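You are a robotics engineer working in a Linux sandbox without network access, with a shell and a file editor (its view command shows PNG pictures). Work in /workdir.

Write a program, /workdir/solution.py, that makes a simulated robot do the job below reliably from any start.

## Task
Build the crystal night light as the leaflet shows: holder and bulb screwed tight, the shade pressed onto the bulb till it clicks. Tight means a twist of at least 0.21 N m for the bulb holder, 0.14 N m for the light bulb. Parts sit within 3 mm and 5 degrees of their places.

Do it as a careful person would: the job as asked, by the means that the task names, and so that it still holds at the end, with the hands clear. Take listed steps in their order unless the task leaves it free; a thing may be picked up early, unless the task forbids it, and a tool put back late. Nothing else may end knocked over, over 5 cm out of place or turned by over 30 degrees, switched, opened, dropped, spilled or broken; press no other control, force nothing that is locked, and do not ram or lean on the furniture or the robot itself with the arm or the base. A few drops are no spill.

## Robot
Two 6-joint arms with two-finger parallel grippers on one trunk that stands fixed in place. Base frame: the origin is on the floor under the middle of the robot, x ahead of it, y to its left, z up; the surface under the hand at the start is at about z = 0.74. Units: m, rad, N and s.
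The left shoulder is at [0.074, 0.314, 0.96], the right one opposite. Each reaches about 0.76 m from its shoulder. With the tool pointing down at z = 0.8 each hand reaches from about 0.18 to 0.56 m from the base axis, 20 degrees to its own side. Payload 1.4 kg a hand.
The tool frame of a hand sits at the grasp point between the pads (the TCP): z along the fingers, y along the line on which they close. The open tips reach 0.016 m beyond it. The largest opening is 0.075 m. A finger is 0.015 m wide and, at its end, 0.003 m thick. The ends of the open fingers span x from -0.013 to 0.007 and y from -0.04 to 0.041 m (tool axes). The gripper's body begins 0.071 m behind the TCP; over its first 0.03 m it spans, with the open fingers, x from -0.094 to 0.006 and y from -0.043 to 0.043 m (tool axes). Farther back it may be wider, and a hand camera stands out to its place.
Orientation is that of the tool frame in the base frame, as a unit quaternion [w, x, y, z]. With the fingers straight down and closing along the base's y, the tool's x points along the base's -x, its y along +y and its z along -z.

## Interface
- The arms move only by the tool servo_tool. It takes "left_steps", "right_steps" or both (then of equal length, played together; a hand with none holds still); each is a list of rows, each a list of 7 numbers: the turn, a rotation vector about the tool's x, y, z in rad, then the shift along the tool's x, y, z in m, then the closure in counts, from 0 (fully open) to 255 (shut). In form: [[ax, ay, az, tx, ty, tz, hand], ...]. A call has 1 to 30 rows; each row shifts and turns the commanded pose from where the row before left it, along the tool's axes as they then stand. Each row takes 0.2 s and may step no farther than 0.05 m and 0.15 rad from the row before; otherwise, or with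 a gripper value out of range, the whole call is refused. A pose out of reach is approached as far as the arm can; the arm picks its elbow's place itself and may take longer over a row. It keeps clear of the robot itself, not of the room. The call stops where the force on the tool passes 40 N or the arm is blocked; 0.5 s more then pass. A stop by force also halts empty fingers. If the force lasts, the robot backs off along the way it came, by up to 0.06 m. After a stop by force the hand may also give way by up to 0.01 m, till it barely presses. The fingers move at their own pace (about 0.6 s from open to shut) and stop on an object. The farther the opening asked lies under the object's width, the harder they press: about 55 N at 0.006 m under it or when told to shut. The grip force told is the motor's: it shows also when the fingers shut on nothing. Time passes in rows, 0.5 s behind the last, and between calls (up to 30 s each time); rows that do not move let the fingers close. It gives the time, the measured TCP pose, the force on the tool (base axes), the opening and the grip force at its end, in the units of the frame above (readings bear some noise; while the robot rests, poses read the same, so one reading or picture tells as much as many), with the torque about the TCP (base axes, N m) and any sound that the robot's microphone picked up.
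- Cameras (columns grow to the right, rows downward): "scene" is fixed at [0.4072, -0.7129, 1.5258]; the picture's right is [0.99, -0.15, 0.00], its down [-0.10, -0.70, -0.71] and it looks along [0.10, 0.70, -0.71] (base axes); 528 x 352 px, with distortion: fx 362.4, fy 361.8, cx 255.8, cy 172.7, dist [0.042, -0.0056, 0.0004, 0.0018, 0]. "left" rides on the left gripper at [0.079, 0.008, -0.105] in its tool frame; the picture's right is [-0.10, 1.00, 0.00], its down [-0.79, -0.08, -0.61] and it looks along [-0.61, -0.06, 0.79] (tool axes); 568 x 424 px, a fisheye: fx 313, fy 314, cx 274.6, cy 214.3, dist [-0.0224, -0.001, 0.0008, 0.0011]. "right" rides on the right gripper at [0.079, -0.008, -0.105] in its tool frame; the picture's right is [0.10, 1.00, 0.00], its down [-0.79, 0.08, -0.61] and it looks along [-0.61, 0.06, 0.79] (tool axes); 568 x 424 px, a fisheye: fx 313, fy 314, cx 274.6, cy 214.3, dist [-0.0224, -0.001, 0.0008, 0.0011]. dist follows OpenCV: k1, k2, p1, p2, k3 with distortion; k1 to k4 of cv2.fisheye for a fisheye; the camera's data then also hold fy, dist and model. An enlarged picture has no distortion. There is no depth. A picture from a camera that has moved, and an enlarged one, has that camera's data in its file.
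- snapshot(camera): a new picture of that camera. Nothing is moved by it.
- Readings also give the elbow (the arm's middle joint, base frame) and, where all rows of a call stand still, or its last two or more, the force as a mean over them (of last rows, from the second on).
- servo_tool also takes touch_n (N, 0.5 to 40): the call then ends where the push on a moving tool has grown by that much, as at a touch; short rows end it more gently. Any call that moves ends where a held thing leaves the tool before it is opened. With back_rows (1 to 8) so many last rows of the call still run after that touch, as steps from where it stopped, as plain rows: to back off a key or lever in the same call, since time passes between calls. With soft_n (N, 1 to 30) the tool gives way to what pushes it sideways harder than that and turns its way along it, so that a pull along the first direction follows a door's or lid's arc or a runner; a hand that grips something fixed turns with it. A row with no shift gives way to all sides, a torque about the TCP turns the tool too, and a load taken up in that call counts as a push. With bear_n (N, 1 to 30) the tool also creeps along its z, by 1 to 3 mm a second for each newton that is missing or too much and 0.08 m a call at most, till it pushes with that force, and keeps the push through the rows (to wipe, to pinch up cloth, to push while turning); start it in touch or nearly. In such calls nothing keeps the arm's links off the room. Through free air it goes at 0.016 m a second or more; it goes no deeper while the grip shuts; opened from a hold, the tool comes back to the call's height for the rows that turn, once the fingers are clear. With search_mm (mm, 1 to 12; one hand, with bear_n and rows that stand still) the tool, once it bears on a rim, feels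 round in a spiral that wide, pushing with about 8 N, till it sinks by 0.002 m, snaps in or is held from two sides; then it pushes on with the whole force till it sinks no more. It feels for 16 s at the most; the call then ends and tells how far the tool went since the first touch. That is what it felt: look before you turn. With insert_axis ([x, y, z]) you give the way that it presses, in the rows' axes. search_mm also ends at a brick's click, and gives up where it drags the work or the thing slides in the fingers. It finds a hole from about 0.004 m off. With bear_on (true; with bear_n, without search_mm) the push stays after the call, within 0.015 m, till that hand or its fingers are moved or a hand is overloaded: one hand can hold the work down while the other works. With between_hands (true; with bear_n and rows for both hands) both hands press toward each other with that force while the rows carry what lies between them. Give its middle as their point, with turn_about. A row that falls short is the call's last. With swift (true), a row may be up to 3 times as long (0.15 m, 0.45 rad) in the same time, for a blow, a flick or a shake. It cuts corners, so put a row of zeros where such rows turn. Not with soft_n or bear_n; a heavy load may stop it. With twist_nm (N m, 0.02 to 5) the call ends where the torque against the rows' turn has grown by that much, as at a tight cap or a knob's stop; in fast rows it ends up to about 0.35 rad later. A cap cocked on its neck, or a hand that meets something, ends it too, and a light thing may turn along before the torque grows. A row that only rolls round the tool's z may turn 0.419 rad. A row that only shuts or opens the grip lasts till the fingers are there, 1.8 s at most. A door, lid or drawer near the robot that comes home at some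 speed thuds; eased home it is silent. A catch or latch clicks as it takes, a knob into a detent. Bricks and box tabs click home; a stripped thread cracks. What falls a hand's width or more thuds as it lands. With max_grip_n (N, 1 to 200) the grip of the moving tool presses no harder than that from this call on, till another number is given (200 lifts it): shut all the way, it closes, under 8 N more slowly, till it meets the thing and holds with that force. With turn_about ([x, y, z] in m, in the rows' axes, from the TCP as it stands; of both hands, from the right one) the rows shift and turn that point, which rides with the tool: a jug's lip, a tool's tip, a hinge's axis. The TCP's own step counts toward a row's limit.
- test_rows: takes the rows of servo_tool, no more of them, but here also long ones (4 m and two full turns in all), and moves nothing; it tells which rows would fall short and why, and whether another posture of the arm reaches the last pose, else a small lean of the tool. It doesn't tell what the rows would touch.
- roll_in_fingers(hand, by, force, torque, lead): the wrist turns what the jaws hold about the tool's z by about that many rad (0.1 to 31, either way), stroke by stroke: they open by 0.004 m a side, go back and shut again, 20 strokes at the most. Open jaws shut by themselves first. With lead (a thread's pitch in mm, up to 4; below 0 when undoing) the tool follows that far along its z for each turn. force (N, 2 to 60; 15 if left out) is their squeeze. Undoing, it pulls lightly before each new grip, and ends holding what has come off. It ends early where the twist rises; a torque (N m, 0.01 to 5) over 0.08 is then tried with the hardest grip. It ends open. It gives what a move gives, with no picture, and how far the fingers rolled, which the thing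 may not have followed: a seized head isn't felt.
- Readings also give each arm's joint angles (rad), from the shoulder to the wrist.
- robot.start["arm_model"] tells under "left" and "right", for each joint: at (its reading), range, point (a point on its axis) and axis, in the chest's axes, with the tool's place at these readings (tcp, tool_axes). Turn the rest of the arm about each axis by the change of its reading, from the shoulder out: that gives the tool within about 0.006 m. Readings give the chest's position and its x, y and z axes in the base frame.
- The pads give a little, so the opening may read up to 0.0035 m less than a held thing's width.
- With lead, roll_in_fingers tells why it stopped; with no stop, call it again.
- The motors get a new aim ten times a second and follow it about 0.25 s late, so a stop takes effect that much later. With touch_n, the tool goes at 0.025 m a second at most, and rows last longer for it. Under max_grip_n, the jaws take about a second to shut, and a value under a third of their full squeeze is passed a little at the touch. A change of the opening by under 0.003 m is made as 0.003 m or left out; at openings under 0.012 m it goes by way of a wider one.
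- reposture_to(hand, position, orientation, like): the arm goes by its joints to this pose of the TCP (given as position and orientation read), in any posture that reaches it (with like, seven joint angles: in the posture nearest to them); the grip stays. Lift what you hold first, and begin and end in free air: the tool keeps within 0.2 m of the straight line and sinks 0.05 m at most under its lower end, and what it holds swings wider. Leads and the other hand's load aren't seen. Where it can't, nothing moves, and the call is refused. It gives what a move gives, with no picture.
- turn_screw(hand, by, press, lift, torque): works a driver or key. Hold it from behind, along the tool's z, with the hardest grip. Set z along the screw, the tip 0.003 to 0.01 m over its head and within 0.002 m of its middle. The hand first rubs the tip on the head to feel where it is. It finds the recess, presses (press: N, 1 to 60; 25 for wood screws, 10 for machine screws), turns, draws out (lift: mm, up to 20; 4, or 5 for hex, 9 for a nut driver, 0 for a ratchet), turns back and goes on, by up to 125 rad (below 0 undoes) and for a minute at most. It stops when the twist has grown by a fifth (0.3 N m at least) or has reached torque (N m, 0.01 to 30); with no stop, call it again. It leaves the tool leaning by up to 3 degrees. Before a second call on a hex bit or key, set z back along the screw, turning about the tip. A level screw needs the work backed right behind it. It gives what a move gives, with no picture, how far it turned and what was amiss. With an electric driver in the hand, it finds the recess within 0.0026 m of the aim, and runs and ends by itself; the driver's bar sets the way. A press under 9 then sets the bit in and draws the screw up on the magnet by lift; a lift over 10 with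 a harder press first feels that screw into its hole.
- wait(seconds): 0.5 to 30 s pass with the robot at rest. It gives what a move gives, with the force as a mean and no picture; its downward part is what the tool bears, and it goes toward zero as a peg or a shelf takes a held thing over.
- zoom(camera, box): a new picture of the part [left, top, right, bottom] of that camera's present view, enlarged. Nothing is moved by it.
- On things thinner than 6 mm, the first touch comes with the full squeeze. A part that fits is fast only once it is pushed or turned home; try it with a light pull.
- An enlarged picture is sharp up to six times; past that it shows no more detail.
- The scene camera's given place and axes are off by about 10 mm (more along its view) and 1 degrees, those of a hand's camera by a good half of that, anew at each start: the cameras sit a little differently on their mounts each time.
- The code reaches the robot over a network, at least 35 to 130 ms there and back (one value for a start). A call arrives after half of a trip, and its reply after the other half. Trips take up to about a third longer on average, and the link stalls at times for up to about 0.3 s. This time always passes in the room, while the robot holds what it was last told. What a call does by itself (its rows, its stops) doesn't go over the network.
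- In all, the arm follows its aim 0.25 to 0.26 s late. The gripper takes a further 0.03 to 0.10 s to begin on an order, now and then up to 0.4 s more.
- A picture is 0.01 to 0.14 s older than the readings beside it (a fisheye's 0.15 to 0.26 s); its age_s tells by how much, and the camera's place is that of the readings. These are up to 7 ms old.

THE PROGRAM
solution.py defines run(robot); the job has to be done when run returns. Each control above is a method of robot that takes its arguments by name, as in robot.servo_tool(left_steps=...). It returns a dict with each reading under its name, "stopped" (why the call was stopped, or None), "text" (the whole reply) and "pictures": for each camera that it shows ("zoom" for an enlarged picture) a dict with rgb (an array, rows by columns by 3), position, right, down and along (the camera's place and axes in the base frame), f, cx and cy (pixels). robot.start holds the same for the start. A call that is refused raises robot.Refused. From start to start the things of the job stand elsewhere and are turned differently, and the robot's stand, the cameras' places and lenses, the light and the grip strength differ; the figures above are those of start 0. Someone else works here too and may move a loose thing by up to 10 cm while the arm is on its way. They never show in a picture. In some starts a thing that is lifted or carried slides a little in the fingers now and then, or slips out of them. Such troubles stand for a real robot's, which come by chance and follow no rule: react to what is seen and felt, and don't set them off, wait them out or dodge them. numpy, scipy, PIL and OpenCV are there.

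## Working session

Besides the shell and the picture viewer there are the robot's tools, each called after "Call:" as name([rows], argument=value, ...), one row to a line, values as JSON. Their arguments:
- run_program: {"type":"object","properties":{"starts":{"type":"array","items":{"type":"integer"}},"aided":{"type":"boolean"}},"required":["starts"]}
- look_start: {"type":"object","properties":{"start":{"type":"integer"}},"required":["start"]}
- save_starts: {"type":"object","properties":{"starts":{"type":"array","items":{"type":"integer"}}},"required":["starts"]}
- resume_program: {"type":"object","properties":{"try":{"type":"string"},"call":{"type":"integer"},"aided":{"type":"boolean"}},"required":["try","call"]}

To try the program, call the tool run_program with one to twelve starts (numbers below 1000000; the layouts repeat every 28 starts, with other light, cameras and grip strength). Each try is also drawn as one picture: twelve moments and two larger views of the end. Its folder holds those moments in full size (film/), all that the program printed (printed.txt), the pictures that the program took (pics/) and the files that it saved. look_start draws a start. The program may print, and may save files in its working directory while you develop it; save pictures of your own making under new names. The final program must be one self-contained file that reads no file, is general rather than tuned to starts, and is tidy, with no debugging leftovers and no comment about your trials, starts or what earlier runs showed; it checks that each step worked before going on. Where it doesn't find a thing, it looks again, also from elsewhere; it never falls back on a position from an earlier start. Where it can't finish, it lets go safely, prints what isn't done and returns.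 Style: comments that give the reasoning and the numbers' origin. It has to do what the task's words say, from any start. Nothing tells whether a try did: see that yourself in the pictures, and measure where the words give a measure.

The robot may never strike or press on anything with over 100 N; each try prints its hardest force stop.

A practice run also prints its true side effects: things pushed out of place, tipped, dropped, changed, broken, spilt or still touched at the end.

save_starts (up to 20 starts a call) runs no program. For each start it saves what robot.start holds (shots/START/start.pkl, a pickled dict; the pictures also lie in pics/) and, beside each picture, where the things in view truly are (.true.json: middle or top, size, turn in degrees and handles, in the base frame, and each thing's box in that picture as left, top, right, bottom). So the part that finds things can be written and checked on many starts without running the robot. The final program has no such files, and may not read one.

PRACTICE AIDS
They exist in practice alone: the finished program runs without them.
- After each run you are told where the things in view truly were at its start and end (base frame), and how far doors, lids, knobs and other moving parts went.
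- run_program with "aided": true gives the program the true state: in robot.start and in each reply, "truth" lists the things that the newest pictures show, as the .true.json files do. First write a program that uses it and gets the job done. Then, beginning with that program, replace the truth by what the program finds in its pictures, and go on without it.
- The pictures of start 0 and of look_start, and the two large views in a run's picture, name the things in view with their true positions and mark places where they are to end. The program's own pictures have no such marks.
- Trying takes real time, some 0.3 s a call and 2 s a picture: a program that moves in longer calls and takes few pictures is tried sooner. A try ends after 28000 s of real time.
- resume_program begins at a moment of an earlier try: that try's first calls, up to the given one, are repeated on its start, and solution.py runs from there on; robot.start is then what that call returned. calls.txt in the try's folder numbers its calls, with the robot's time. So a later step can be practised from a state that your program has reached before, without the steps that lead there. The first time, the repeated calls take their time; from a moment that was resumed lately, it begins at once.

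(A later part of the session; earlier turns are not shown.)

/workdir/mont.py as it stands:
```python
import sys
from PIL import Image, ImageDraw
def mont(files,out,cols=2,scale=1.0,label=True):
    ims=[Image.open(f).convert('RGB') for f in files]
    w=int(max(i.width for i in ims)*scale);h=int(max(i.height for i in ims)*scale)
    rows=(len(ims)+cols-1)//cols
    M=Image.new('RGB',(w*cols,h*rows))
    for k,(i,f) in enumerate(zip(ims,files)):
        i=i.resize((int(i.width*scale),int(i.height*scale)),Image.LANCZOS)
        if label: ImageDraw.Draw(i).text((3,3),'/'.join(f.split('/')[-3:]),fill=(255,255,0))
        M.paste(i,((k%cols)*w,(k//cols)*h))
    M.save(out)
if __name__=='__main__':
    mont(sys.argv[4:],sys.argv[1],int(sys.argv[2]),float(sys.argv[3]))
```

```bash
cd /workdir && cat src/j_screw.py src/k_shade.py
```

```text
# ----------------------------------------------------------------------------------------------
# Screwing in the holder and the bulb
# ----------------------------------------------------------------------------------------------
class Thread:
    """A part that screws on: what it goes onto, how far over its final place it stands when only
    set on (m), its pitch (m), the gap as the camera reads it (m) at which it may be about to come
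    home, and the grip (N) and the twist (N m) that tighten it."""

    def __init__(self, onto, travel, pitch, near, force, twist):
        self.onto, self.travel, self.pitch, self.near, self.force, self.twist = onto, travel, pitch, near, force, twist


# The twists are the task's 0.21 and 0.14 N m with a margin for the joints' friction, which may
# make up 0.15 N m of the reading.  The pads pass on about 0.4 times the grip times the width.
THREADS = {HOLDER: Thread(SLEEVE, 0.006, 0.0015, 0.0002, 60, 0.42), BULB: Thread(HOLDER, 0.008, 0.003, 0.0026, 30, 0.32)}
DISH_RIM = -0.0046  # its height over the dish's middle


class Screwer(Builder):
    def __init__(self, robot):
        super().__init__(robot)
        self.steadying = False

    def steady(self):
        """The left hand takes hold of the dish's rim, since the whole lamp spins at 0.13 N m."""
        arm, dish, seat, options = self.left, self.room.things[DISH], np.array([-0.003, 0, 0.008]), []
        for lean, aside in product((80, 84), range(-55, -14, 5)):
            hold = hold_at(dish, lean * DEG, DISH_RIM, seat)
            yaw = arm.heading(dish.centre) + aside * DEG
            p, rot = upright(hold, dish.centre, yaw)
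            back = -unit(flat(rot[:, 2]))
            q = arm.cal.joints(p + np.outer([0, 0.03, 0.055], back), rot)
            if joint_room(q).min() > 0.05:
                # The flatter it lies and the farther round to the left, the more room the right hand has to turn.
                cost = (100 * over_by(0.025, arm.clearance(q, WIDEST, self.lamp).min()) + 3 * over_by(0.25, joint_room(q).min())
                        + 3 * over_by(0.5, q[:, 4].min()) + (aside + 55) / 60 + (84 - lean) / 5)
                options.append((cost, hold, yaw, back))
        if not options:
            raise Trouble("the left hand can't reach the dish")
        _, hold, yaw, back = min(options, key=lambda option: option[0])
        arm.closure = closure_for(WIDEST)
        arm.travel(arm.reach(*upright(hold, dish.centre + 0.055 * back, yaw)), rest=2)
        self.steadying = True
        for away, doubt in ((0.03, 0.014), (0.012, 0.004)):
            self.measure(arm, dish, doubt, 0.4)
            arm.line(*upright(hold, dish.centre + away * back, yaw), 0.012)
            arm.settle(*upright(hold, dish.centre + away * back, yaw), seat, 0.0015, 0.003, 0.04, 4)
        arm.line(*upright(hold, dish.centre, yaw), 0.008)
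        self.say("steady", arm.settle(*upright(hold, dish.centre, yaw), seat, 0.0012, 0.002, 0.04, 4), (yaw - arm.heading(dish.centre)) / DEG)
        arm.grip(0, 25)
        self.say("steadied", arm.opening)
        self.truth(DISH, FOOT)
        if abs(arm.opening - 2 * DISH.radius + 0.001) > 0.004:
            raise Trouble("the dish is not squarely between the fingers")

    def release_lamp(self):
        if self.steadying:
            arm, self.steadying = self.left, False
            arm.relax()
            arm.grip(WIDEST)
            arm.back_off(-0.05 * unit(flat(arm.pose()[1][:, 2])), 0.015)

    def sweep(self, hold, centre):
        """The headings between which the right hand can turn a part there, from the left to the right."""
        arm, shape = self.right, hold.thing.shape
        yaws = arm.heading(centre) + np.arange(-65, 66, 5) * DEG
        p, rot = (np.array(a) for a in zip(*[upright(hold, centre, yaw) for yaw in yaws]))
        q = arm.cal.joints(p, rot)
        # With its fifth joint nearly straight the wrist has to whip round, and the hand strays.
        ok = (joint_room(q) > 0.07) & (np.abs(q[:, 4] - np.pi / 2) < 1.1)
        ok[ok] = arm.clearance(q[ok], GRIPS[shape].width + 0.018, self.lamp + [shape], load=False) > 0.003
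        runs = np.split(np.arange(len(yaws)), np.flatnonzero(~ok))
        run = max((r[ok[r]] for r in runs), key=len)
        return (yaws[run[-1]], yaws[run[0]]) if len(run) else (0, 0)

    def first_turn(self, hold):
        """The cost of setting a part on its thread in that hold, and the headings for its first turn."""
        shape = hold.thing.shape
        place = np.r_[self.room.things[FOOT].centre[:2], TABLE + HEIGHTS[shape] + THREADS[shape].travel]
        (first, last), (high, low) = (self.sweep(hold, place + h * UP) for h in (0, 0.024))
        first = min(first, high, self.right.heading(place) + 35 * DEG)
        last = max(last, first - 70 * DEG)
        if first - last < 30 * DEG or first < low or not 15 * DEG < lean_of(hold.axis) < 108 * DEG:
            return np.inf, 0, 0
        return 2 * (70 * DEG - first + last) + 0.7 * abs(lean_of(hold.axis) - 55 * DEG), first, last

    def set_on(self):
        """Sets the part in the right hand onto its thread and gives it a first turn."""
        arm, hold = self.right, self.right.held
        shape = hold.thing.shape
        thread, below = THREADS[shape], self.room.things[THREADS[shape].onto]
        rise = HEIGHTS[shape] + thread.travel - HEIGHTS[thread.onto]
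        cost, first, last = self.first_turn(hold)
        self.say("set_on", lean_of(hold.axis) / DEG, first / DEG, last / DEG)
        if not np.isfinite(cost):
            raise Trouble("the %s sits badly in the fingers" % shape.name)

        def over(height, yaw=first):
            return upright(hold, below.centre + (rise + height) * UP, yaw)

        # The thread begins 7 mm below the rim; a part that stands on the rim holds the hand back.
        arm.travel(arm.reach(*over(0.024)), rest=2)
        for height, doubt, level in ((0.012, 0.014, 0.0015), (0.009, 0.003, 0.0008)):
            self.check_hold(arm, 0.004)
            self.measure(arm, below, doubt, 0.4)
            if doubt > 0.01:
                arm.line(*over(0.021), 0.012)
            self.say("  step", arm.poise(*over(0.007), hold.end(), height, level))
        miss = arm.sink(*over(-0.002), hold.end())
        self.say("  on", miss * 1000)
        self.truth(shape, FOOT)
        if norm(miss[:2]) > 0.005 or miss[2] > 0.006 or self.check_hold(arm, 0.003) > 0.004:
            arm.back_off(0.022 * UP, 0.012)
            raise Trouble("the %s has not gone onto its thread" % shape.name)
        try:
            arm.line(*over(-0.003, last), 0.03, hold.centre, swing_step=0.1)
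            self.say("  turned", (arm.pose()[0] - over(0, last)[0]) * 1000)
        finally:
            hold.thing.score = 0
            if arm.held:
                self.let_go(arm)
                arm.back_off(0.03 * UP)
        self.truth(shape, FOOT)
        if not self.seen_on_lamp(arm, shape, thread.travel):
            raise Lost(shape)

    def screw(self, thing):
        """Turns a part that sits on its thread, stroke by stroke, till it is home and tight."""
        arm, shape, grip, thread = self.right, thing.shape, GRIPS[thing.shape], THREADS[thing.shape]
        below, options = self.room.things[thread.onto], []
        for lean in np.arange(25, 66, 5) * DEG:
            hold = hold_at(thing, lean, grip.place, np.array([0, 0, 0.007]))
            first, last = self.sweep(hold, thing.centre)
            above = arm.cal.joints(*upright(hold, thing.centre + 0.035 * UP, (first + last) / 2))
            if first - last > 35 * DEG and joint_room(above) > 0.05:
                options.append((first - last - 0.5 * lean, first, last, hold))
        if not options:
            raise Trouble("the right hand can't reach the %s" % shape.name)
        _, first, last, hold = max(options, key=lambda option: option[0])
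        middle, opening = (first + last) / 2, closure_for(grip.width + 0.018)
        self.say("screw", lean_of(hold.axis) / DEG, (first - last) / DEG)

        def swing_to(yaw, height=0.0, rest=1):
            arm.closure = opening
            arm.line(*upright(hold, thing.centre + height * UP, yaw), 0.04, hold.centre, pause=1, rest=rest)

        def stroke(start, end, force, pace, twist):
            """Swings back with open fingers, grips and turns; gives how far it came, if the twist stopped it."""
            swing_to(start)
            arm.closure = 255  # shut in the same call, so that the twist counts from the empty hand's
            sink = thread.pitch * (start - end) / (2 * np.pi) + 0.001
            through = arm.line(*upright(hold, thing.centre - sink * UP, end), 0.04, hold.centre, swing_step=pace,
                               pause=1, rest=0, max_grip_n=force, may_stop=True, twist_nm=twist)
            rot = arm.pose()[1]
            turned = start - np.arctan2(-rot[1, 0], -rot[0, 0])
            self.say("  stroke", through, twist, turned / DEG, (arm.pose()[0] + rot @ hold.centre - thing.centre) * 1000, arm.opening, arm.reply["right_torque"][2], rotvec(arm.cal.tool(arm.command)[1] @ rot.T)[2], arm.reply["left_torque"][2], arm.reply.get("heard"))
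            self.truth(shape, FOOT)
            if arm.opening < grip.width - 0.006:
                raise Lost(FOOT)
            return turned if "torque" in (arm.reply["stopped"] or "") else None

        def gap():
            """Looks at the part and the one below it; gives how far it still has to go down."""
            swing_to(middle, rest=2)
            self.measure(arm, below, 0.005, 0.3)
            self.measure(arm, thing, 0.005, 0.45)
            self.say("  gap", (thing.centre[2] - below.centre[2] - HEIGHTS[shape] + HEIGHTS[thread.onto]) * 1000)
            return thing.centre[2] - below.centre[2] - HEIGHTS[shape] + HEIGHTS[thread.onto]

        arm.closure = opening
        arm.travel(arm.reach(*upright(hold, thing.centre + 0.03 * UP, middle)), rest=2)
        self.measure(arm, thing, 0.012, 0.45)
        try:
            # Quick strokes with a light grip run it down.  They can't stop short, so they end before it is home.
            advance, left, idle = thread.pitch * (first - last) / (2 * np.pi), gap() - thread.near, 0
            while left > 0.5 * advance and idle < 2:
                strokes = min(int(left / advance + 0.5), 5)
                stopped = any(stroke(first, last, grip.force, 0.14, 0.22) is not None for _ in range(strokes))
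                before, left = left, gap() - thread.near
                idle += stopped or before - left < 0.5 * strokes * advance
            if left > 0.002:
                raise Trouble("the %s doesn't go down its thread" % shape.name)
            # Slow, hard strokes tighten it.  Once it is tight, a stroke only winds up the soft wrist,
            # by less than 20 degrees; two such in a row rule out a stop by the joints' friction.
            firm, reach = 0, min(0.45, (first - last) / 2)
            for _ in range(24):
                turned = stroke(middle + reach, middle - reach, thread.force, 0.04, thread.twist)
                firm = firm + 1 if turned is not None and turned < 20 * DEG else 0
                if firm == 2:
                    return
            raise Trouble("the %s doesn't get tight" % shape.name)
        finally:
            arm.relax()
            arm.grip(grip.width + 0.018)
            arm.back_off(0.03 * UP, 0.015)

    def screw_in(self, shape):
        """Puts the holder or the bulb on and screws it tight."""
        if not self.knows(FOOT):
            self.locate(FOOT)
        if shape not in self.lamp and (self.knows(shape) or not self.seen_on_lamp(self.right, shape, THREADS[shape].travel)):
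            self.left.park()
            self.fetch(self.right, shape, lambda hold: self.first_turn(hold)[0])
            self.left.park()
            self.set_on()
        self.right.park()
        self.steady()
        self.screw(self.room.things[shape])
        self.release_lamp()


# ----------------------------------------------------------------------------------------------
# The shade
# ----------------------------------------------------------------------------------------------
def press_leads(q, side):
    """How far each joint's command has to lead it: to take up its friction, and for each newton downward."""
    each = jacobian(q, side).T @ [0, 0, -1, 0, 0, 0] / STIFFNESS
    return 0.8 * np.clip(each * STIFFNESS * 50, -1, 1) * friction_lag(q), each


def most_force(q, side):
    """How hard the arm can press down in that posture (N), short of its 40 N stop."""
    forces, (slack, each) = np.arange(1, 39), press_leads(q, side)
    lead = slack + forces[:, None] * each
    return int(np.sum((np.abs(lead).max(1) < MOST_LEAD) & (joint_room(q + lead) > 0.015)))


class Shader(Screwer):
    def way_to_press(self, arm, hold, lift):
        """The cost of pressing the shade on in that hold, from that far over its place, and the best heading."""
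        place, best = np.r_[self.room.things[FOOT].centre[:2], TABLE + HEIGHTS[SHADE]], (np.inf, 0)
        for aside in np.arange(-50, 51, 10) * DEG:
            p, rot = upright(hold, place, arm.heading(place) + aside)
            q = arm.cal.joints(np.array([p, p + lift * UP]), rot)
            if joint_room(q).min() > 0.06 and lean_of(hold.axis) < 80 * DEG:
                cost = (38 - most_force(q[0], arm.side)) / 8 + 3 * over_by(0.15, joint_room(q).min()) + 0.3 * abs(aside)
                best = min(best, (cost, arm.heading(place) + aside))
        return best

    def stand_by(self, arm):
        """Takes a camera to where it sees the holder and the shade over it, from the side and 0.29 m away."""
        place = np.r_[self.room.things[FOOT].centre[:2], 1.02]
        arm.closure = closure_for(WIDEST)
        for aside in np.array([-20, 0, -40, 20]) * DEG * MIRROR[arm.side][1]:
            yaw = arm.heading(place) + aside
            if self.visit(arm, place - 0.17 * leaning(np.pi / 2, yaw), attitude(yaw, 78 * DEG)):
                return self.find_candle(arm, 0.016)
        raise Trouble("the lamp can't be seen from the side")

    def find_candle(self, arm, doubt):
        """The holder's place, from the outline of sleeve, holder and bulb together."""
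        holder = self.room.things[HOLDER]
        view = self.close_up(arm, CANDLE, holder.centre + 0.01 * UP, doubt)
        fit = self.match(view, CANDLE, holder.centre, [UP], doubt, 0.03)
        self.show(view, [fit], "candle", (fit.centre - holder.centre) * 1000)
        if fit.score < 0.45:
            raise Lost(FOOT)
        holder.centre = fit.centre
        self.shift_lamp(fit.centre)
        return fit.centre

    def shade_offset(self, arm, offset, axis, doubt):
        """How far the shade is from its place on the lamp as that camera sees it, and its axis, given a guess at both."""
        place = self.find_candle(arm, 0.004) + (HEIGHTS[SHADE] - HEIGHTS[HOLDER]) * UP
        view = arm.zoom(place + offset, SHADE.size + doubt)
        fit = self.match(view, SHADE, place + offset, [axis], doubt)
        self.show(view, [fit], "shade", (fit.centre - place) * 1000, fit.axis[:2] / DEG)
        self.truth(SHADE, BULB)
        if fit.score < 0.45:
            raise Trouble("the shade is not seen over the lamp")
        return fit.centre - place, fit.axis

    def clicked(self):
        return any(word in self.right.heard for word in ("snap", "click"))

    def press(self, arm, hold):
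        """Presses straight down with the gripped shade, harder and harder, till it clicks."""
        arm.grip(0, 60)
        (p0, rot0), jac = arm.pose(), jacobian(arm.q, arm.side)
        rot0 = swing(rot0 @ hold.axis, UP) @ rot0
        (slack, each), most = press_leads(arm.q, arm.side), most_force(arm.q, arm.side)
        base = arm.q + slack
        for force in [2, 4] + list(np.linspace(4, most, 2 + most // 3)[1:]):
            if self.clicked():
                break
            # The springs aren't known exactly, so whatever the hand strays is taken off the next command.
            p, rot = arm.pose()
            base = base + 0.7 * np.linalg.solve(jac, np.r_[flat(p0 - p), rotvec(rot0 @ rot.T)])
            going = arm.send(list(np.linspace(arm.command, base + force * each, 4)[1:]), rest=2, may_stop=True)
            self.say("  press", force, going, (arm.pose()[0] - p0) * 1000, rotvec(rot0 @ arm.pose()[1].T) / DEG, arm.reply[arm.side + "_contact_force"], self.right.heard)
            if not going or norm(arm.pose()[0] - p0) > 0.015:
                break
        self.truth(SHADE, BULB)
        arm.relax()

    def lift_off(self, arm):
        arm.held = None
        arm.grip(GRIPS[SHADE].opening + 0.006)
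        arm.back_off(0.025 * UP, 0.012)

    def lower_shade(self):
        """Lowers the shade in the right hand onto the bulb, guided by the left camera, and presses it on."""
        arm, hold = self.right, self.right.held
        cost, yaw = self.way_to_press(arm, hold, 0.072)
        if not np.isfinite(cost):
            raise Trouble("the shade sits badly in the fingers")
        place = self.stand_by(self.left) + (HEIGHTS[SHADE] - HEIGHTS[HOLDER]) * UP

        def over(height):
            return upright(hold, place + height * UP, yaw)

        arm.travel(arm.reach(*over(0.072)), rest=2)  # its rim clears the bulb from 0.056 m up
        for height, doubt in ((0.066, 0.016), (0.034, 0.006), (0.012, 0.004)):
            arm.line(*over(height), 0.012)
            arm.settle(*over(height), hold.centre, 0.0012, 0.003, 0.015, 5)
            self.check_hold(arm)
            p, rot = arm.pose()
            centre = p + rot @ hold.centre
            place = centre - self.shade_offset(self.left, centre - place, rot @ hold.axis, doubt)[0]
        # The clip meets the bulb 2 to 4 mm over its place; from then on the hand stays behind.
        for height in np.arange(0.008, -0.005, -0.002):
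            arm.settle(*over(height), hold.centre, 0.001, 0.0012, 0.015, 4)
            self.say("  lower", height, (arm.pose()[0] - over(height)[0]) * 1000)
            if arm.pose()[0][2] - over(height)[0][2] > 0.003:
                break
        self.truth(SHADE, BULB)
        try:
            self.press(arm, hold)
        finally:
            hold.thing.centre, hold.thing.axis, hold.thing.score = place, UP, 0
            self.lift_off(arm)

    def press_again(self):
        """Takes the shade on the lamp by its finial anew, with the arm and the posture that press hardest."""
        shade, options = self.room.things[SHADE], []
        for arm, lean in product((self.right, self.left), range(20, 51, 3)):
            hold = hold_at(shade, lean * DEG, GRIPS[SHADE].place, SEATS[1])
            options.append((*self.way_to_press(arm, hold, 0.026), arm, hold))
        cost, yaw, arm, hold = min(options, key=lambda option: option[0])
        self.say("press again", arm.side, cost, lean_of(hold.axis) / DEG)
        if not np.isfinite(cost):
            raise Trouble("no hand reaches the top of the shade")
        arm.other.park()
        arm.closure = closure_for(GRIPS[SHADE].opening + 0.012)
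        arm.travel(arm.reach(*upright(hold, shade.centre + 0.026 * UP, yaw)), rest=2)
        for height, doubt in ((0.012, 0.012), (0.0, 0.004)):
            self.measure(arm, shade, doubt, 0.45)
            arm.line(*upright(hold, shade.centre + height * UP, yaw), 0.008)
        arm.settle(*upright(hold, shade.centre, yaw), SEATS[1], 0.001, 0.002, 0.02, 5)
        try:
            self.press(arm, hold)
        finally:
            self.lift_off(arm)
        arm.park()

    def fit_shade(self):
        """Puts the shade on the bulb and presses it till it clicks."""
        if not self.knows(FOOT):
            self.locate(FOOT)
        if SHADE in self.lamp:
            self.press_again()
        elif self.knows(SHADE) or not self.seen_on_lamp(self.left, SHADE):
            self.left.park()
            self.fetch(self.right, SHADE, lambda hold: self.way_to_press(self.right, hold, 0.072)[0])
            self.right.heard = ""
            self.lower_shade()
            if not self.seen_on_lamp(self.left, SHADE):
                raise Lost(SHADE)
        if not self.clicked():
            raise Trouble("the shade has not clicked")
        self.stand_by(self.left)
        offset, axis = self.shade_offset(self.left, np.zeros(3), UP, 0.008)
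        sight = unit(self.room.things[SHADE].centre - self.left.cal.camera(self.left.q)[0])  # along it, sizes tell too little
        if norm(cross(offset, sight)) > 0.004 or angle(axis, UP) > 5 * DEG:
            raise Trouble("the shade is not square on the bulb")
```

```bash
cd /workdir && cat tl.py; grep -n -E "STEP|TROUBLE|STOP|HEARD|LOCATE|=== |SET ASIDE|END" runs/042_start113/log.txt | cut -c1-200 | head -70
```

```text
# usage: tl.py run n1 n2 ... [-r] : montage of debug pictures
import sys,subprocess
run=sys.argv[1];ns=sys.argv[2:]
cols=min(4,len(ns));subprocess.run(['python3','mont.py','v/a.png',str(cols),str(min(1,1400/cols/568))]+['runs/%s/d%03d.jpg'%(run,int(n)) for n in ns])
1:0 ##### STEP 0 call 0 cpu 0
29:65 ##### STEP 1 call 59 cpu 29
30:65 === drag left [541.9 -42.2 740. ] [ 390. -100.  740.] 0.07 64 30.12 1.659
50:117 === grasp bronze collar left  1.385 (40, np.int64(2)) 40
55:  STOP ["left hand out of reach, approached as far as the arm can:row 2 (row 2: the arm would meet the robot's body; short by 0.004 m and 0.017 rad)"]
73:165 ##### STEP 2 call 120 cpu 34
78:175 === grasp large crystal ball left shift 0.2765 (5, np.int64(0)) 40.99
90:205 === grasp large crystal ball left  0.1402 (40, np.int64(0)) 40
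112:246 ##### STEP 3 call 184 cpu 42
115:255 === grasp brass bead left  0.984 (25, np.int64(2)) 25
137:298 ##### STEP 4 call 222 cpu 47
140:303 === grasp small crystal ball left  0.1229 (40, np.int64(0)) 40
162:340 ##### STEP 5 call 257 cpu 51
169:356 === grasp drip dish left  0.6197 (40, np.int64(2)) 40
183:  STOP stopped in row 4 (left hand): the arm was blocked; the commanded pose is now the measured one
184:400 TROUBLE the left arm was stopped: stopped in row 4 (left hand): the arm was blocked; the commanded pose is now the measured one
185:405 SET ASIDE drip dish
189:422 TROUBLE there is no way to take the drip dish
194:430 === grasp drip dish left  0.9758 (35, np.int64(2)) 35
215:471 ##### STEP 6 call 345 cpu 64
218:477 === grasp candle sleeve left shift 0.9839 (-80, np.int64(1)) 11.65
221:483 TROUBLE the candle sleeve is not where it was
222:483 LOCATE candle sleeve
228:494 === grasp candle sleeve left shift 0.9839 (125, np.int64(2)) 36.64
239:528 === grasp candle sleeve left  0.9464 (75, np.int64(1)) 13.91
258:  HEARD thud
261:571 ##### STEP 7 call 422 cpu 80
264:584 === grasp bulb holder right  0.7474 (85, np.int64(0)) 4.941
275:601 TROUBLE the night light foot is not where it was
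276:601 LOCATE night light foot
288:628 TROUBLE the bulb holder has not gone onto its thread
289:628 SET ASIDE bulb holder
293:650 === grasp bulb holder right  0.3155 (80, np.int64(0)) 9.743
304:670 TROUBLE the night light foot is not where it was
305:670 LOCATE night light foot
319:  HEARD thud
326:717 TROUBLE the bulb holder is not where it was
332:727 LOCATE bulb holder
362:810 TROUBLE the bulb holder can't be found
367:824 LOCATE bulb holder
398:907 TROUBLE the bulb holder can't be found
403:921 LOCATE bulb holder
417:943 TROUBLE the bulb holder is not where it was
418:948 END ['t foot', 'collar', 'l ball', 's bead', 'l ball', 'p dish', 'sleeve'] cpu 145
```

```bash
cd /workdir && sed -n '169,262p' runs/042_start113/log.txt | cut -c1-190
```

```text
356 === grasp drip dish left  0.6197 (40, np.int64(2)) 40
356    TRUTH p dish [485 335 759] t0 y4;
360 #104 p dish 0.75/1.00 measure [-6.8 -0.8  6.6] 0.966
362 #105 p dish 0.71/1.00 measure [-0.8 -0.9 -0.2] 0.4111
364 #106 p dish 0.66/0.95 measure [-1.1  1.  -0. ] 0.2472
369 at grasp 0.9881 4 [ 1.1  0.1 -0.2]
370 gripped 0.0212 15.4
372 #107 p dish 0.73/0.89 hold [-0.3 -0.  -0.2] 0.2435 [ 0.8 -0.  12.4] 39.16 0.1438
372 way 0.1296 0 0.002
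377 #108 p dish 0.71/0.89 hold [-0.  0.  0.] 0.08877 [ 0.8 -0.  12.4] 39.08 0.1878
377 #109 rod 0.82/1.00 rod [ 3.8 -6.  -0.5] [-0.4  0.8]
380   step 0.012 0.7258 1 [ 1.4 -0.9 10.6]
380 #110 p dish 0.69/0.99 hold [ 2.9 -0.1  5. ] 37.59 [ 3.7 -0.1 17.4] 76.64 -1.274
380 #111 rod 0.88/1.00 rod [-0.5 -0.  -0.2] [-0.3  0.7]
  STOP stopped in row 4 (left hand): the arm was blocked; the commanded pose is now the measured one
400 TROUBLE the left arm was stopped: stopped in row 4 (left hand): the arm was blocked; the commanded pose is now the measured one
405 SET ASIDE drip dish
412 #112 p dish 0.69/0.99 hold [-0.1 -0.   0.3] 0.2201 [ 3.6 -0.1 17.7] 76.83 -1.389
422 #114 p dish 0.53/1.00 inspect [ 20.8   3.8 -16.3] 0.8696 91.24
422   margin 0.2296 [0.53, 0.76] 179.4
422 TROUBLE there is no way to take the drip dish
426 #116 p dish 0.81/1.00 inspect [ 3.9  1.  -2.3] 1.179 178.9
426   margin 0.03813 [0.81, 0.77] 1.179
430 #117 p dish 0.82/1.00 inspect [-1.6 -1.1 -1.2] 0.5594 1.011
430   margin 0.09844 [0.82, 0.76] 0.5594
430 === grasp drip dish left  0.9758 (35, np.int64(2)) 35
430    TRUTH p dish [371 429 751] t0 y27;
434 #118 p dish 0.67/1.00 measure [-3.9 -1.   6.4] 1.652
436 #119 p dish 0.72/1.00 measure [1.2 1.  0.9] 0.3621
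437 #120 p dish 0.70/0.96 measure [-2.6 -0.9 -0.5] 0.5913
441 at grasp 0.7588 3 [ 0.8  0.5 -0.3]
443 gripped 0.0213 15.1
444 #121 p dish 0.74/0.88 hold [-0.5 -0.  -0.4] 0.2331 [ 1. -0. 12.] 33.78 0.2313
444 way 0.4852 30 0.002
450 #122 p dish 0.71/0.88 hold [-0.  0. -0.] 0.114 [ 1.  0. 12.] 33.7 0.1514
450 #123 rod 0.92/1.00 rod [ 1.5 -1.  -0.6] [-1.2  0.6]
452   step 0.012 0.6431 0 [ 0.2 -1.5 13.1]
452 #124 p dish 0.73/0.88 hold [ 0.  -0.  -0.2] 0.0721 [ 1.   0.  11.8] 33.67 0.2163
452 #125 rod 0.88/0.95 rod [-1.  -0.9 -0.1] [-0.9  0.6]
462   step 0.009 1.839 8 [1.1 0.7 8. ]
465   down [-0.5  1.9 -1.3]
465    TRUTH t foot [ 389 -112  838] t0 y143; p dish [ 389 -112  934] t2 y-25;
465 #126 p dish 0.74/0.88 hold [-0.  0.  0.] 0.04699 [ 1.   0.  11.8] 33.66 0.1709
468   seat [-0.7  3.1 -0.7] 0.0213
471    TRUTH t foot [ 389 -112  838] t0 y143; p dish [ 388 -112  874] t0 y-47;
471 #127 p dish 0.73/0.74 on lamp [-2.1  4.2  1.7]
471 ##### STEP 6 call 345 cpu 64
477 #129 sleeve 0.79/1.00 inspect [-2.2  5.3 -1.1] 91.64 4.863
477   margin 0.3397 [0.79, 0.79] 91.64
477 === grasp candle sleeve left shift 0.9839 (-80, np.int64(1)) 11.65
477    TRUTH sleeve [614 254 751] t90 y-99;
483 #130 sleeve 0.33/1.00 measure [ 6.9 -9.3  8.9] 44.53
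483 TROUBLE the candle sleeve is not where it was
483 LOCATE candle sleeve
487 #131 sleeve 0.49/1.00 new [562.6 264.7 721.4] 88.3 -37.61 0.6671 0.56
489 #133 sleeve 0.88/0.82 new [622.1 255.  746.1] 91.28 -4.832 0.7876 0.56
489    TRUTH sleeve [614 254 751] t90 y-99;
494 #136 sleeve 0.76/1.00 inspect [-7.3 -2.1  4.7] 91.64 0.4033
494   margin 0.3149 [0.76, 0.76] 91.64
494 === grasp candle sleeve left shift 0.9839 (125, np.int64(2)) 36.64
494    TRUTH sleeve [614 254 751] t90 y-99;
499 #137 sleeve 0.74/1.00 measure [-4.2  0.8  3. ] 1.239
501 #138 sleeve 0.83/1.00 measure [-1.5  0.7 -0.5] 0.1257
503 #139 sleeve 0.84/1.00 measure [-0.5 -0.1 -0.4] 0.08183
504 at grasp 0.231 1 [0.3 0.1 0.1]
506 gripped 0.021 15.7
508 #140 sleeve 0.84/0.90 hold [ 0.7  0.  -0.9] 0.4436 [3.  0.  6.4] 126.2 0.395
511 #141 sleeve 0.85/0.90 hold [ 0.1  0.  -0.1] 0.08685 [3.1 0.  6.3] 126.3 0.4668
528 #143 sleeve 0.81/1.00 inspect [-3.2 -1.1 -2.3] 91.09 179.7
528   margin 0.3579 [0.81, 0.81] 91.09
528 === grasp candle sleeve left  0.9464 (75, np.int64(1)) 13.91
528    TRUTH sleeve [435 381 751] t90 y-78;
532 #144 sleeve 0.81/1.00 measure [-1.8 -0.4  1. ] 1.025
534 #145 sleeve 0.83/1.00 measure [ 1.   0.7 -1.1] 0.5752
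535 #146 sleeve 0.81/1.00 measure [-1.9 -0.5  0.3] 0.3527
544 at grasp 0.9662 7 [-0.2 -0.1  0.8]
546 gripped 0.021 12.1
548 #147 sleeve 0.83/0.89 hold [-0.3  0.1 -2. ] 0.553 [3.  0.1 7.6] 75.17 0.5272
548 way 0.6589 0 0.002
553 #148 sleeve 0.83/0.89 hold [-0.  0.  0.] 0.08181 [3.  0.1 7.6] 75.18 0.4468
553 #149 rod 0.72/1.00 rod [ 2.9 -3.3  3.2] [-0.2  0.2]
560   step 0.012 0.6067 4 [-0.3 -1.1 11.7]
560 #150 sleeve 0.82/0.88 hold [-0. -0. -0.] 0.03505 [3.  0.1 7.6] 75.19 0.4814
560 #151 rod 0.74/1.00 rod [ 0.9 -3.4 -1.2] [-0.1  0.7]
563   step 0.009 0.9769 2 [ 1.1 -0.4 10. ]
566   down [ 2.7 -2.9  1.7]
566    TRUTH t foot [ 389 -112  838] t0 y143; sleeve [ 398 -125  944] t0 y-67;
566 #152 sleeve 0.62/0.90 hold [-0.4 -0.   0.3] 1.802 [2.6 0.  7.9] 76.96 0.1733
568   seat [ 2.5 -2.  10.7] 0.021
  HEARD thud
571    TRUTH t foot [ 389 -112  838] t0 y143; sleeve [ 485 -181  751] t90 y86;
571 #153 sleeve 0.62/1.00 on lamp [-4.7 18.6  5.4]
571 ##### STEP 7 call 422 cpu 80
584 #155 holder 0.82/1.00 inspect [-0.6 -0.1  1.2] 89.94 1.226
```

```bash
cd /workdir && python3 tl.py 042_start113 108 109 110 111 149 151 152 153
```

```text
(no output)
```

View /workdir/v/a.png

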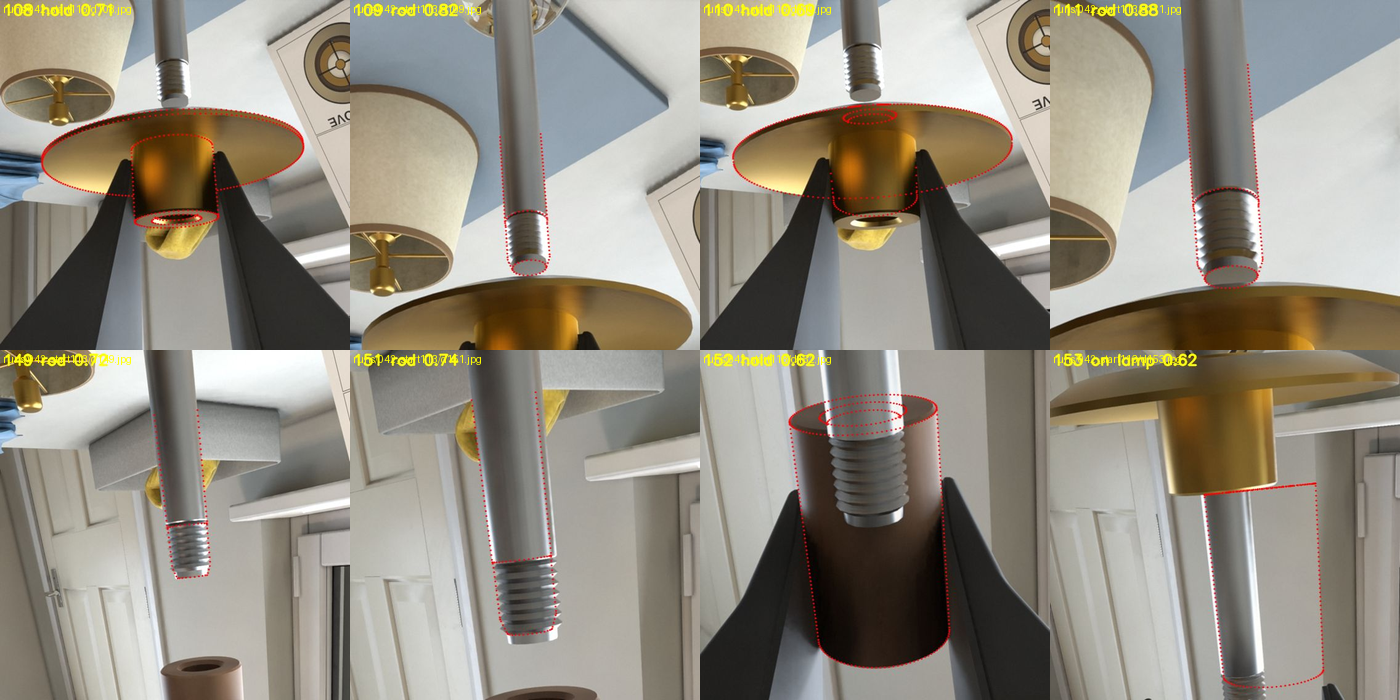

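```bash
cd /workdir && cat src/c_view.py; cat dev.py | head -60; cat t59.py
```

```text
# ----------------------------------------------------------------------------------------------
# Pictures and fitting
# ----------------------------------------------------------------------------------------------
class View:
    """A picture with its lens and its camera's pose (eye; axes as columns right, down, along)."""

    def __init__(self, picture, eye=None, axes=None):
        self.rgb = np.asarray(picture["rgb"])[..., :3].astype(np.float32)
        self.size = np.array(self.rgb.shape[1::-1])
        self.f = np.array([picture["f"], picture.get("fy", picture["f"])], float)
        self.c = np.array([picture["cx"], picture["cy"]], float)
        self.k = np.array(picture["dist"], float) if picture.get("model") == "fisheye" else None
        self.eye = np.array(picture["position"], float) if eye is None else eye
        self.axes = nearest_rotation(np.c_[picture["right"], picture["down"], picture["along"]]) if axes is None else axes
        self.free = cv2.erode((self.rgb.max(2) > 0).astype(np.uint8), np.ones((3, 3))) > 0
        self.free = cv2.morphologyEx(self.free.astype(np.uint8), cv2.MORPH_CLOSE, np.ones((15, 15))) > 0
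        self.q = self.tool = self.opening = None
        self.screens = []  # other things, which may stand in the way
        self.cache = {}

    def bend(self, t):
        return 1 + t ** 2 * (self.k[0] + t ** 2 * (self.k[1] + t ** 2 * (self.k[2] + t ** 2 * self.k[3])))

    def project(self, points):
        x = (np.asarray(points) - self.eye) @ self.axes
        if self.k is None:
            return x[..., :2] / np.maximum(x[..., 2:], 1e-3) * self.f + self.c
        r = np.hypot(x[..., :1], x[..., 1:2]) + 1e-12
        t = np.minimum(np.arctan2(r, x[..., 2:]), 1.5)
        return x[..., :2] / r * t * self.bend(t) * self.f + self.c

    def rays(self, pixels):
        x = (np.asarray(pixels, float) - self.c) / self.f
        if self.k is None:
            return unit(np.concatenate([x, np.ones_like(x[..., :1])], -1)) @ self.axes.T
        r = np.hypot(x[..., :1], x[..., 1:]) + 1e-12
        t = r
        for _ in range(4):
            t = r / self.bend(t)
        return np.concatenate([x / r * np.sin(t), np.cos(t)], -1) @ self.axes.T

    def scale(self, point):
        """Pixels to the metre at that point."""
        d = point - self.eye
        return self.f[0] / (norm(d) if self.k is not None else max(d @ self.axes[:, 2], 0.02))

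    def usable(self, pixels):
        u = np.round(pixels).astype(int)
        inside = np.all((u > 2) & (u < self.size - 3), -1)
        u = np.clip(u, 0, self.size - 1)
        return inside & self.free[u[..., 1], u[..., 0]]

    def covered(self, points):
        """Whether the camera's own hand is in the way of those points."""
        if self.tool is None:
            return np.zeros(points.shape[:-1], bool)
        x, eye = (points - self.tool[0]) @ self.tool[1], (self.eye - self.tool[0]) @ self.tool[1]
        way = x - eye
        # The fingers' sides toward the camera: 3 mm thick at the end, 8 mm at 15 mm behind the TCP.
        t = (0.007 - eye[0]) / np.minimum(way[..., 0], -1e-9)
        at = eye + t[..., None] * way
        out = np.abs(at[..., 1]) - self.opening / 2
        hidden = (t < 1) & (at[..., 2] < 0.017) & (out < np.interp(at[..., 2], [-0.05, -0.015, 0.016], [0.025, 0.0095, 0.0045]))
        hidden &= (out > -0.0005) | (at[..., 2] < -0.058)
        # Their pads, whose far edges slope back at 45 degrees.
        t = (np.sign(way[..., 1]) * (self.opening / 2 + 0.001) - eye[1]) / (way[..., 1] + 1e-12)
        at = eye + t[..., None] * way
        hidden |= (t > 0) & (t < 1) & (at[..., 2] < 0.017) & (at[..., 0] < 0.008) & (at[..., 0] > at[..., 2] - 0.026)
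        for other in self.screens:
            hidden |= other.shape.hides(points.reshape(-1, 3), self.eye, other.centre, other.axis).reshape(hidden.shape)
        return hidden

    def channels(self, blur):
        """Brightness and two colour differences."""
        if blur not in self.cache:
            r, g, b = cv2.split(cv2.GaussianBlur(self.rgb, (0, 0), blur))
            self.cache[blur] = cv2.merge([(r + g + b) / 3, 1.2 * (r - b), 1.2 * (g - (r + b) / 2)])
        return self.cache[blur]

    def directions(self, shrink, spread):
        """Edge directions as doubled-angle vectors, near unit length on any clear edge."""
        if (shrink, spread) not in self.cache:
            img = self.channels(0.7 * shrink)[::shrink, ::shrink]
            gx, gy = (cv2.Sobel(img, -1, *d) / (8 * img[..., :1] + 200) for d in ((1, 0), (0, 1)))
            field = np.dstack([(gx * gx - gy * gy).sum(2), 2 * (gx * gy).sum(2)])
            field /= (gx * gx + gy * gy).sum(2, keepdims=True) + 0.02 ** 2
            field *= self.free[::shrink, ::shrink, None]
            self.cache[shrink, spread] = cv2.GaussianBlur(field, (0, 0), spread)
        return self.cache[shrink, spread]

    def agreement(self, points, ways, shrink, spread):
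        """How well the edges at rows of points run along those ways, as a mean for each row."""
        u = self.project(points)
        x, y = np.moveaxis(unit(self.project(points + 1e-4 * ways) - u), 2, 0)
        field = cv2.remap(self.directions(shrink, spread), (u / shrink).astype(np.float32), None, cv2.INTER_LINEAR)
        return np.mean(field[..., 0] * (y * y - x * x) - field[..., 1] * 2 * x * y, 1)

    def lines(self, shape, centre, axis, spacing):
        """A part's outline in this picture: points, tangents, weights, pixels and normals."""
        points, tangents, weights = shape.outline(centre, axis, self.eye, spacing)
        u = self.project(points)
        t = unit(self.project(points + 1e-4 * tangents) - u)
        return points, tangents, weights, u, np.c_[-t[:, 1], t[:, 0]]

    def edges(self, u, normals, reach, blur):
        """Edge strength along each normal, at whole pixels from -reach to reach."""
        s = np.arange(-reach - 1, reach + 2)[None, :, None]
        along = np.c_[normals[:, 1], -normals[:, 0]][:, None] * 1.5 * blur
        grid = (u[:, None] + s * normals[:, None]).astype(np.float32)
        img = self.channels(blur)
        v = sum(cv2.remap(img, (grid + k * along).astype(np.float32), None, cv2.INTER_LINEAR,
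                          borderMode=cv2.BORDER_REPLICATE) for k in (-1, 0, 1)) / 3
        contrast = np.linalg.norm(v[:, 2:] - v[:, :-2], axis=2) / (v[..., 0].mean(1, keepdims=True) + 25)
        return contrast * blur * self.usable(grid[:, 1:-1])


class Fit:
    """A part's pose as one picture shows it: the share of its outline that is shown there, and the
    share of that which lies on edges (score).  Since a third does so by chance, what speaks for
    the pose is the length of outline matched beyond that (support)."""

    def __init__(self, shape, centre, axis, score=0.0, info=None, shown=1.0, length=0.0):
        self.shape, self.centre, self.axis = shape, np.array(centre, float), np.array(axis, float)
        self.score, self.info, self.shown, self.support = score, info, shown, (score - 1 / 3) * length


def search(view, shape, poses, radius, keep=3):
    """Slides the outline of each trial pose over the picture, up to radius (m) across the view."""
    scale = view.scale(poses[0][0])
    shrink = int(np.clip(scale * shape.radius / 22, 1, 6))
    pad = int(radius * scale / shrink) + 2
    field = view.directions(shrink, 0.9)
    found = []
    for centre, axis in poses:
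        _, _, w, u, n = view.lines(shape, centre, axis, max(shape.reach / 14, 2 * shrink / scale))
        if len(u) < 8:
            continue
        cell = np.round(u / shrink).astype(int)
        lo, hi = cell.min(0), cell.max(0) + 1
        stamp = np.zeros((*(hi - lo)[::-1], 2), np.float32)
        np.add.at(stamp, (cell[:, 1] - lo[1], cell[:, 0] - lo[0]),
                  w[:, None] * np.c_[n[:, 0] ** 2 - n[:, 1] ** 2, 2 * n[:, 0] * n[:, 1]])
        if (hi - lo).max() > 900:
            continue
        window = cv2.warpAffine(field, np.float32([[1, 0, pad - lo[0]], [0, 1, pad - lo[1]]]),
                                tuple(int(x) for x in hi - lo + 2 * pad), flags=cv2.INTER_NEAREST)
        _, best, _, at = cv2.minMaxLoc(cv2.matchTemplate(window, stamp, cv2.TM_CCORR))
        mid = view.project(centre)
        move = swing(view.rays(mid), view.rays(mid + (np.array(at) - pad) * shrink))
        found.append(Fit(shape, view.eye + move @ (centre - view.eye), move @ axis, best / w.sum()))
    return sorted(found, key=lambda f: -f.score)[:keep]


def refine(view, start, place=0.01, lean=0.2, first=0.0012):
    """Pulls the outline onto the edges.  place (m) and lean (rad) tie it to its starting pose."""
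    shape, centre, axis = start.shape, start.centre.copy(), start.axis.copy()
    scale = view.scale(centre)
    fine = max(0.8, scale * 1.2e-4)
    blur = 0.7 if fine < 1 else 1.0
    spacing = max(shape.reach / 40, 2.5 / scale)
    for width in np.r_[np.geomspace(max(first * scale, 1.5 * fine), fine, 7), fine]:
        points, tangents, w, u, n = view.lines(shape, centre, axis, spacing)
        ok = view.usable(u) & ~view.covered(points)
        shown = w[ok].sum() / max(w.sum(), 1)
        if ok.sum() < 12:
            return Fit(shape, centre, axis, 0.0, None, shown)
        points, tangents, w, u, n = points[ok], tangents[ok], w[ok], u[ok], n[ok]
        reach = int(2.5 * width) + 2
        g = view.edges(u, n, reach, blur)
        s = np.arange(1 - reach, reach)
        peak = (g[:, 1:-1] >= g[:, :-2]) & (g[:, 1:-1] > g[:, 2:])
        merit = peak * g[:, 1:-1] ** 2 / (g[:, 1:-1] ** 2 + 0.025 ** 2) * np.exp(-0.25 * (s / width) ** 2)
        k, i = np.argmax(merit * g[:, 1:-1] ** 0.3, 1), np.arange(len(u))
        a, b, c = g[i, k], g[i, k + 1], g[i, k + 2]
        off = s[k] + np.clip(0.5 * (a - c) / (a - 2 * b + c - 1e-9), -0.5, 0.5)
        sure = merit[i, k] * np.exp(0.25 * (s[k] ** 2 - off ** 2) / width ** 2)

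        # An edge point and the eye span a plane with the tangent; the model point belongs in it.
        plane = unit(np.cross(view.rays(u + off[:, None] * n), tangents))
        e = np.array(across(axis))
        jac = np.c_[plane, np.cross(points - centre, plane) @ e.T]
        gap = np.sum(plane * (points - view.eye), 1)
        weight = w * sure * (scale / width) ** 2 * min(1, 40 / len(u))
        info = jac.T @ (jac * weight[:, None])
        tie = np.array([place ** -2] * 3 + [lean ** -2] * 2)
        drift = np.r_[centre - start.centre, e @ cross(start.axis, axis)]
        step = -np.linalg.solve(info + np.diag(tie), jac.T @ (weight * gap) + tie * drift)
        centre, axis = centre + step[:3], turn(step[3:] @ e) @ axis
    lift = np.zeros((5, 6))
    lift[:3, :3], lift[3:, 3:] = np.eye(3), e
    return Fit(shape, centre, axis, float(w @ sure / w.sum()), lift.T @ info @ lift, shown, w.sum() * spacing)


def bore_scores(view, fit, axes):
    """How well each of those axes suits a glass ball.  The glass bends all lines inside it, yet the
    bore's sides still run its way through the picture, 8 mm from the middle, and the ring at its
    nearer end shows true up to 54 degrees from the line of sight."""
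    shape, toward = fit.shape, unit(view.eye - fit.centre)
    shrink = max(1, int(view.scale(fit.centre) * 0.00035))
    phi = np.arange(0, 180, 2) * DEG
    ways = (np.c_[np.cos(phi), np.sin(phi)] @ np.array(across(toward)))[:, None]
    normals = np.cross(toward, ways)
    along, aside = (a.reshape(-1, 1) for a in np.meshgrid(np.linspace(-0.6, 0.6, 9) * shape.radius, np.linspace(-0.009, 0.009, 19)))
    band = view.agreement(fit.centre + along * ways + aside * normals, ways, shrink, 1.0)
    scores = band.max() * np.exp(-(axes @ normals[band.argmax(), 0] / (7 * DEG)) ** 2)

    facing = np.abs(axes @ toward) > np.cos(54 * DEG)
    ends = (axes * np.sign(axes @ toward)[:, None])[facing, None]
    e, phi = unit(np.cross(ends, ways[0])), np.arange(32)[:, None] * np.pi / 16
    out = np.cos(phi) * e + np.sin(phi) * np.cross(ends, e)
    rings = np.full(len(axes), 0.22)  # where no ring can show, it counts like a chance likeness
    rings[facing] = sum(view.agreement(fit.centre + ends * height + radius * out, np.cross(ends, out), shrink, 1.0) / 2
                        for radius, height in ((0.0055, shape.top - 0.001), (0.0065, shape.top)))
    return scores + rings


import pickle,glob,os,time,sys
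for f in sorted(glob.glob('/workdir/src/[a-w]*_*.py')): exec(open(f).read())
np.set_printoptions(precision=2,suppress=True,linewidth=170)
def draw(v,fits,text='',size=None,crop=None):
    im=np.clip(v.rgb,0,255).astype(np.uint8).copy()
    for f,col in zip(fits,[(255,0,0),(0,255,0),(0,255,255),(255,0,255)]*9):
        _,_,w,u,n=v.lines(f.shape,f.centre,f.axis,5/v.scale(f.centre))
        for p in u:
            if np.abs(p).max()<5000: cv2.circle(im,tuple(int(x) for x in np.round(p*16)),8,col,-1,cv2.LINE_AA,4)
    if crop:
        f=fits[0];c=v.project(f.centre);r=f.shape.reach*v.scale(f.centre)*crop
        k=(size or 400)/2/r;im=cv2.warpAffine(im,np.float32([[k,0,k*(r-c[0])],[0,k,k*(r-c[1])]]),(size or 400,)*2,flags=cv2.INTER_CUBIC)
    elif size: im=cv2.resize(im,(size,int(size*im.shape[0]/im.shape[1])),interpolation=cv2.INTER_AREA)
    for i,t in enumerate(text.split('\n')): cv2.putText(im,t,(3,12+13*i),0,.42,(255,255,0),1,cv2.LINE_AA)
    return im
def sheet(ims,out,cols):
    h=max(i.shape[0] for i in ims);w=max(i.shape[1] for i in ims);M=np.zeros((h*((len(ims)+cols-1)//cols),w*cols,3),np.uint8)
    for k,i in enumerate(ims): M[k//cols*h:k//cols*h+i.shape[0],k%cols*w:k%cols*w+i.shape[1]]=i
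    cv2.imwrite('/workdir/v/'+out,M[...,::-1])
SH={s.name:s for s in [COLLAR,LARGE_BALL,BEAD,SMALL_BALL,DISH,SLEEVE,HOLDER,BULB,FOOT,SHADE]}
def axes_all(tilts,step=20):
    return [leaning(t*DEG,a) for t in tilts for a in np.arange(0,2*np.pi,2*np.pi/max(1,int(360*np.sin(t*DEG)/step)))]
def load(run):
    out=[];f=open(f'/workdir/runs/{run}/data.pkl','rb')
    while True:
        try: out.append(pickle.load(f))
        except Exception: return out
def mkview(e):
    n,tag,png,d,fits=e
    pic=dict(rgb=cv2.imdecode(png,1),f=d['f'][0],fy=d['f'][1],cx=d['c'][0],cy=d['c'][1])
    if d['k'] is not None: pic.update(model='fisheye',dist=d['k'])
    v=View(pic,d['eye'],d['axes']);v.q,v.tool,v.opening=d['q'],d['tool'],d['opening'];v.screens=[Thing(SH[a],b,c) for a,b,c in d.get('screens',[])];return v
SH['rod']=ROD
class FakeRobot:
    def __init__(s,n=19): s.start=pickle.load(open(f'/workdir/shots/{n}/start.pkl','rb'))
def offline(path,n=19):
    j=Job(FakeRobot(n));robot=j.robot
    class U(pickle.Unpickler):
        def persistent_load(u,k): return robot if k=='robot' else SH.get(k)
        def find_class(u,m,k): return globals()[k] if k in globals() and 'numpy' not in m else super().find_class(m,k)
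    j.__dict__.update(U(open('/workdir/runs/'+path+'.pkl','rb')).load())
    j.say=lambda *w:print(*w)
    return j
from dev import *
J=Job(FakeRobot())
for run,ns in (('041_start126',(152,153,154,155,157,159)),('041_start112',(130,))):
  E={e[0]:e for e in load(run)}
  for n in ns:
    e=E[n];v=mkview(e);nm,c,a,s=e[4][0];t=time.time()
    if e[1]=='inspect': f=J.identify(v,SH[nm],c,.016,5)
    else:
        J.close_up=lambda *a:v;f=J.measure(None,Thing(SH[nm],c,a),.004,.3)
    print(n,e[1],'%.2f -> %.2f'%(s,f.score),'tilt %.0f'%(angle(f.axis,UP)/DEG),'%.0f'%(np.arctan2(f.axis[1],f.axis[0])/DEG),'%.1fs'%(time.time()-t))
```

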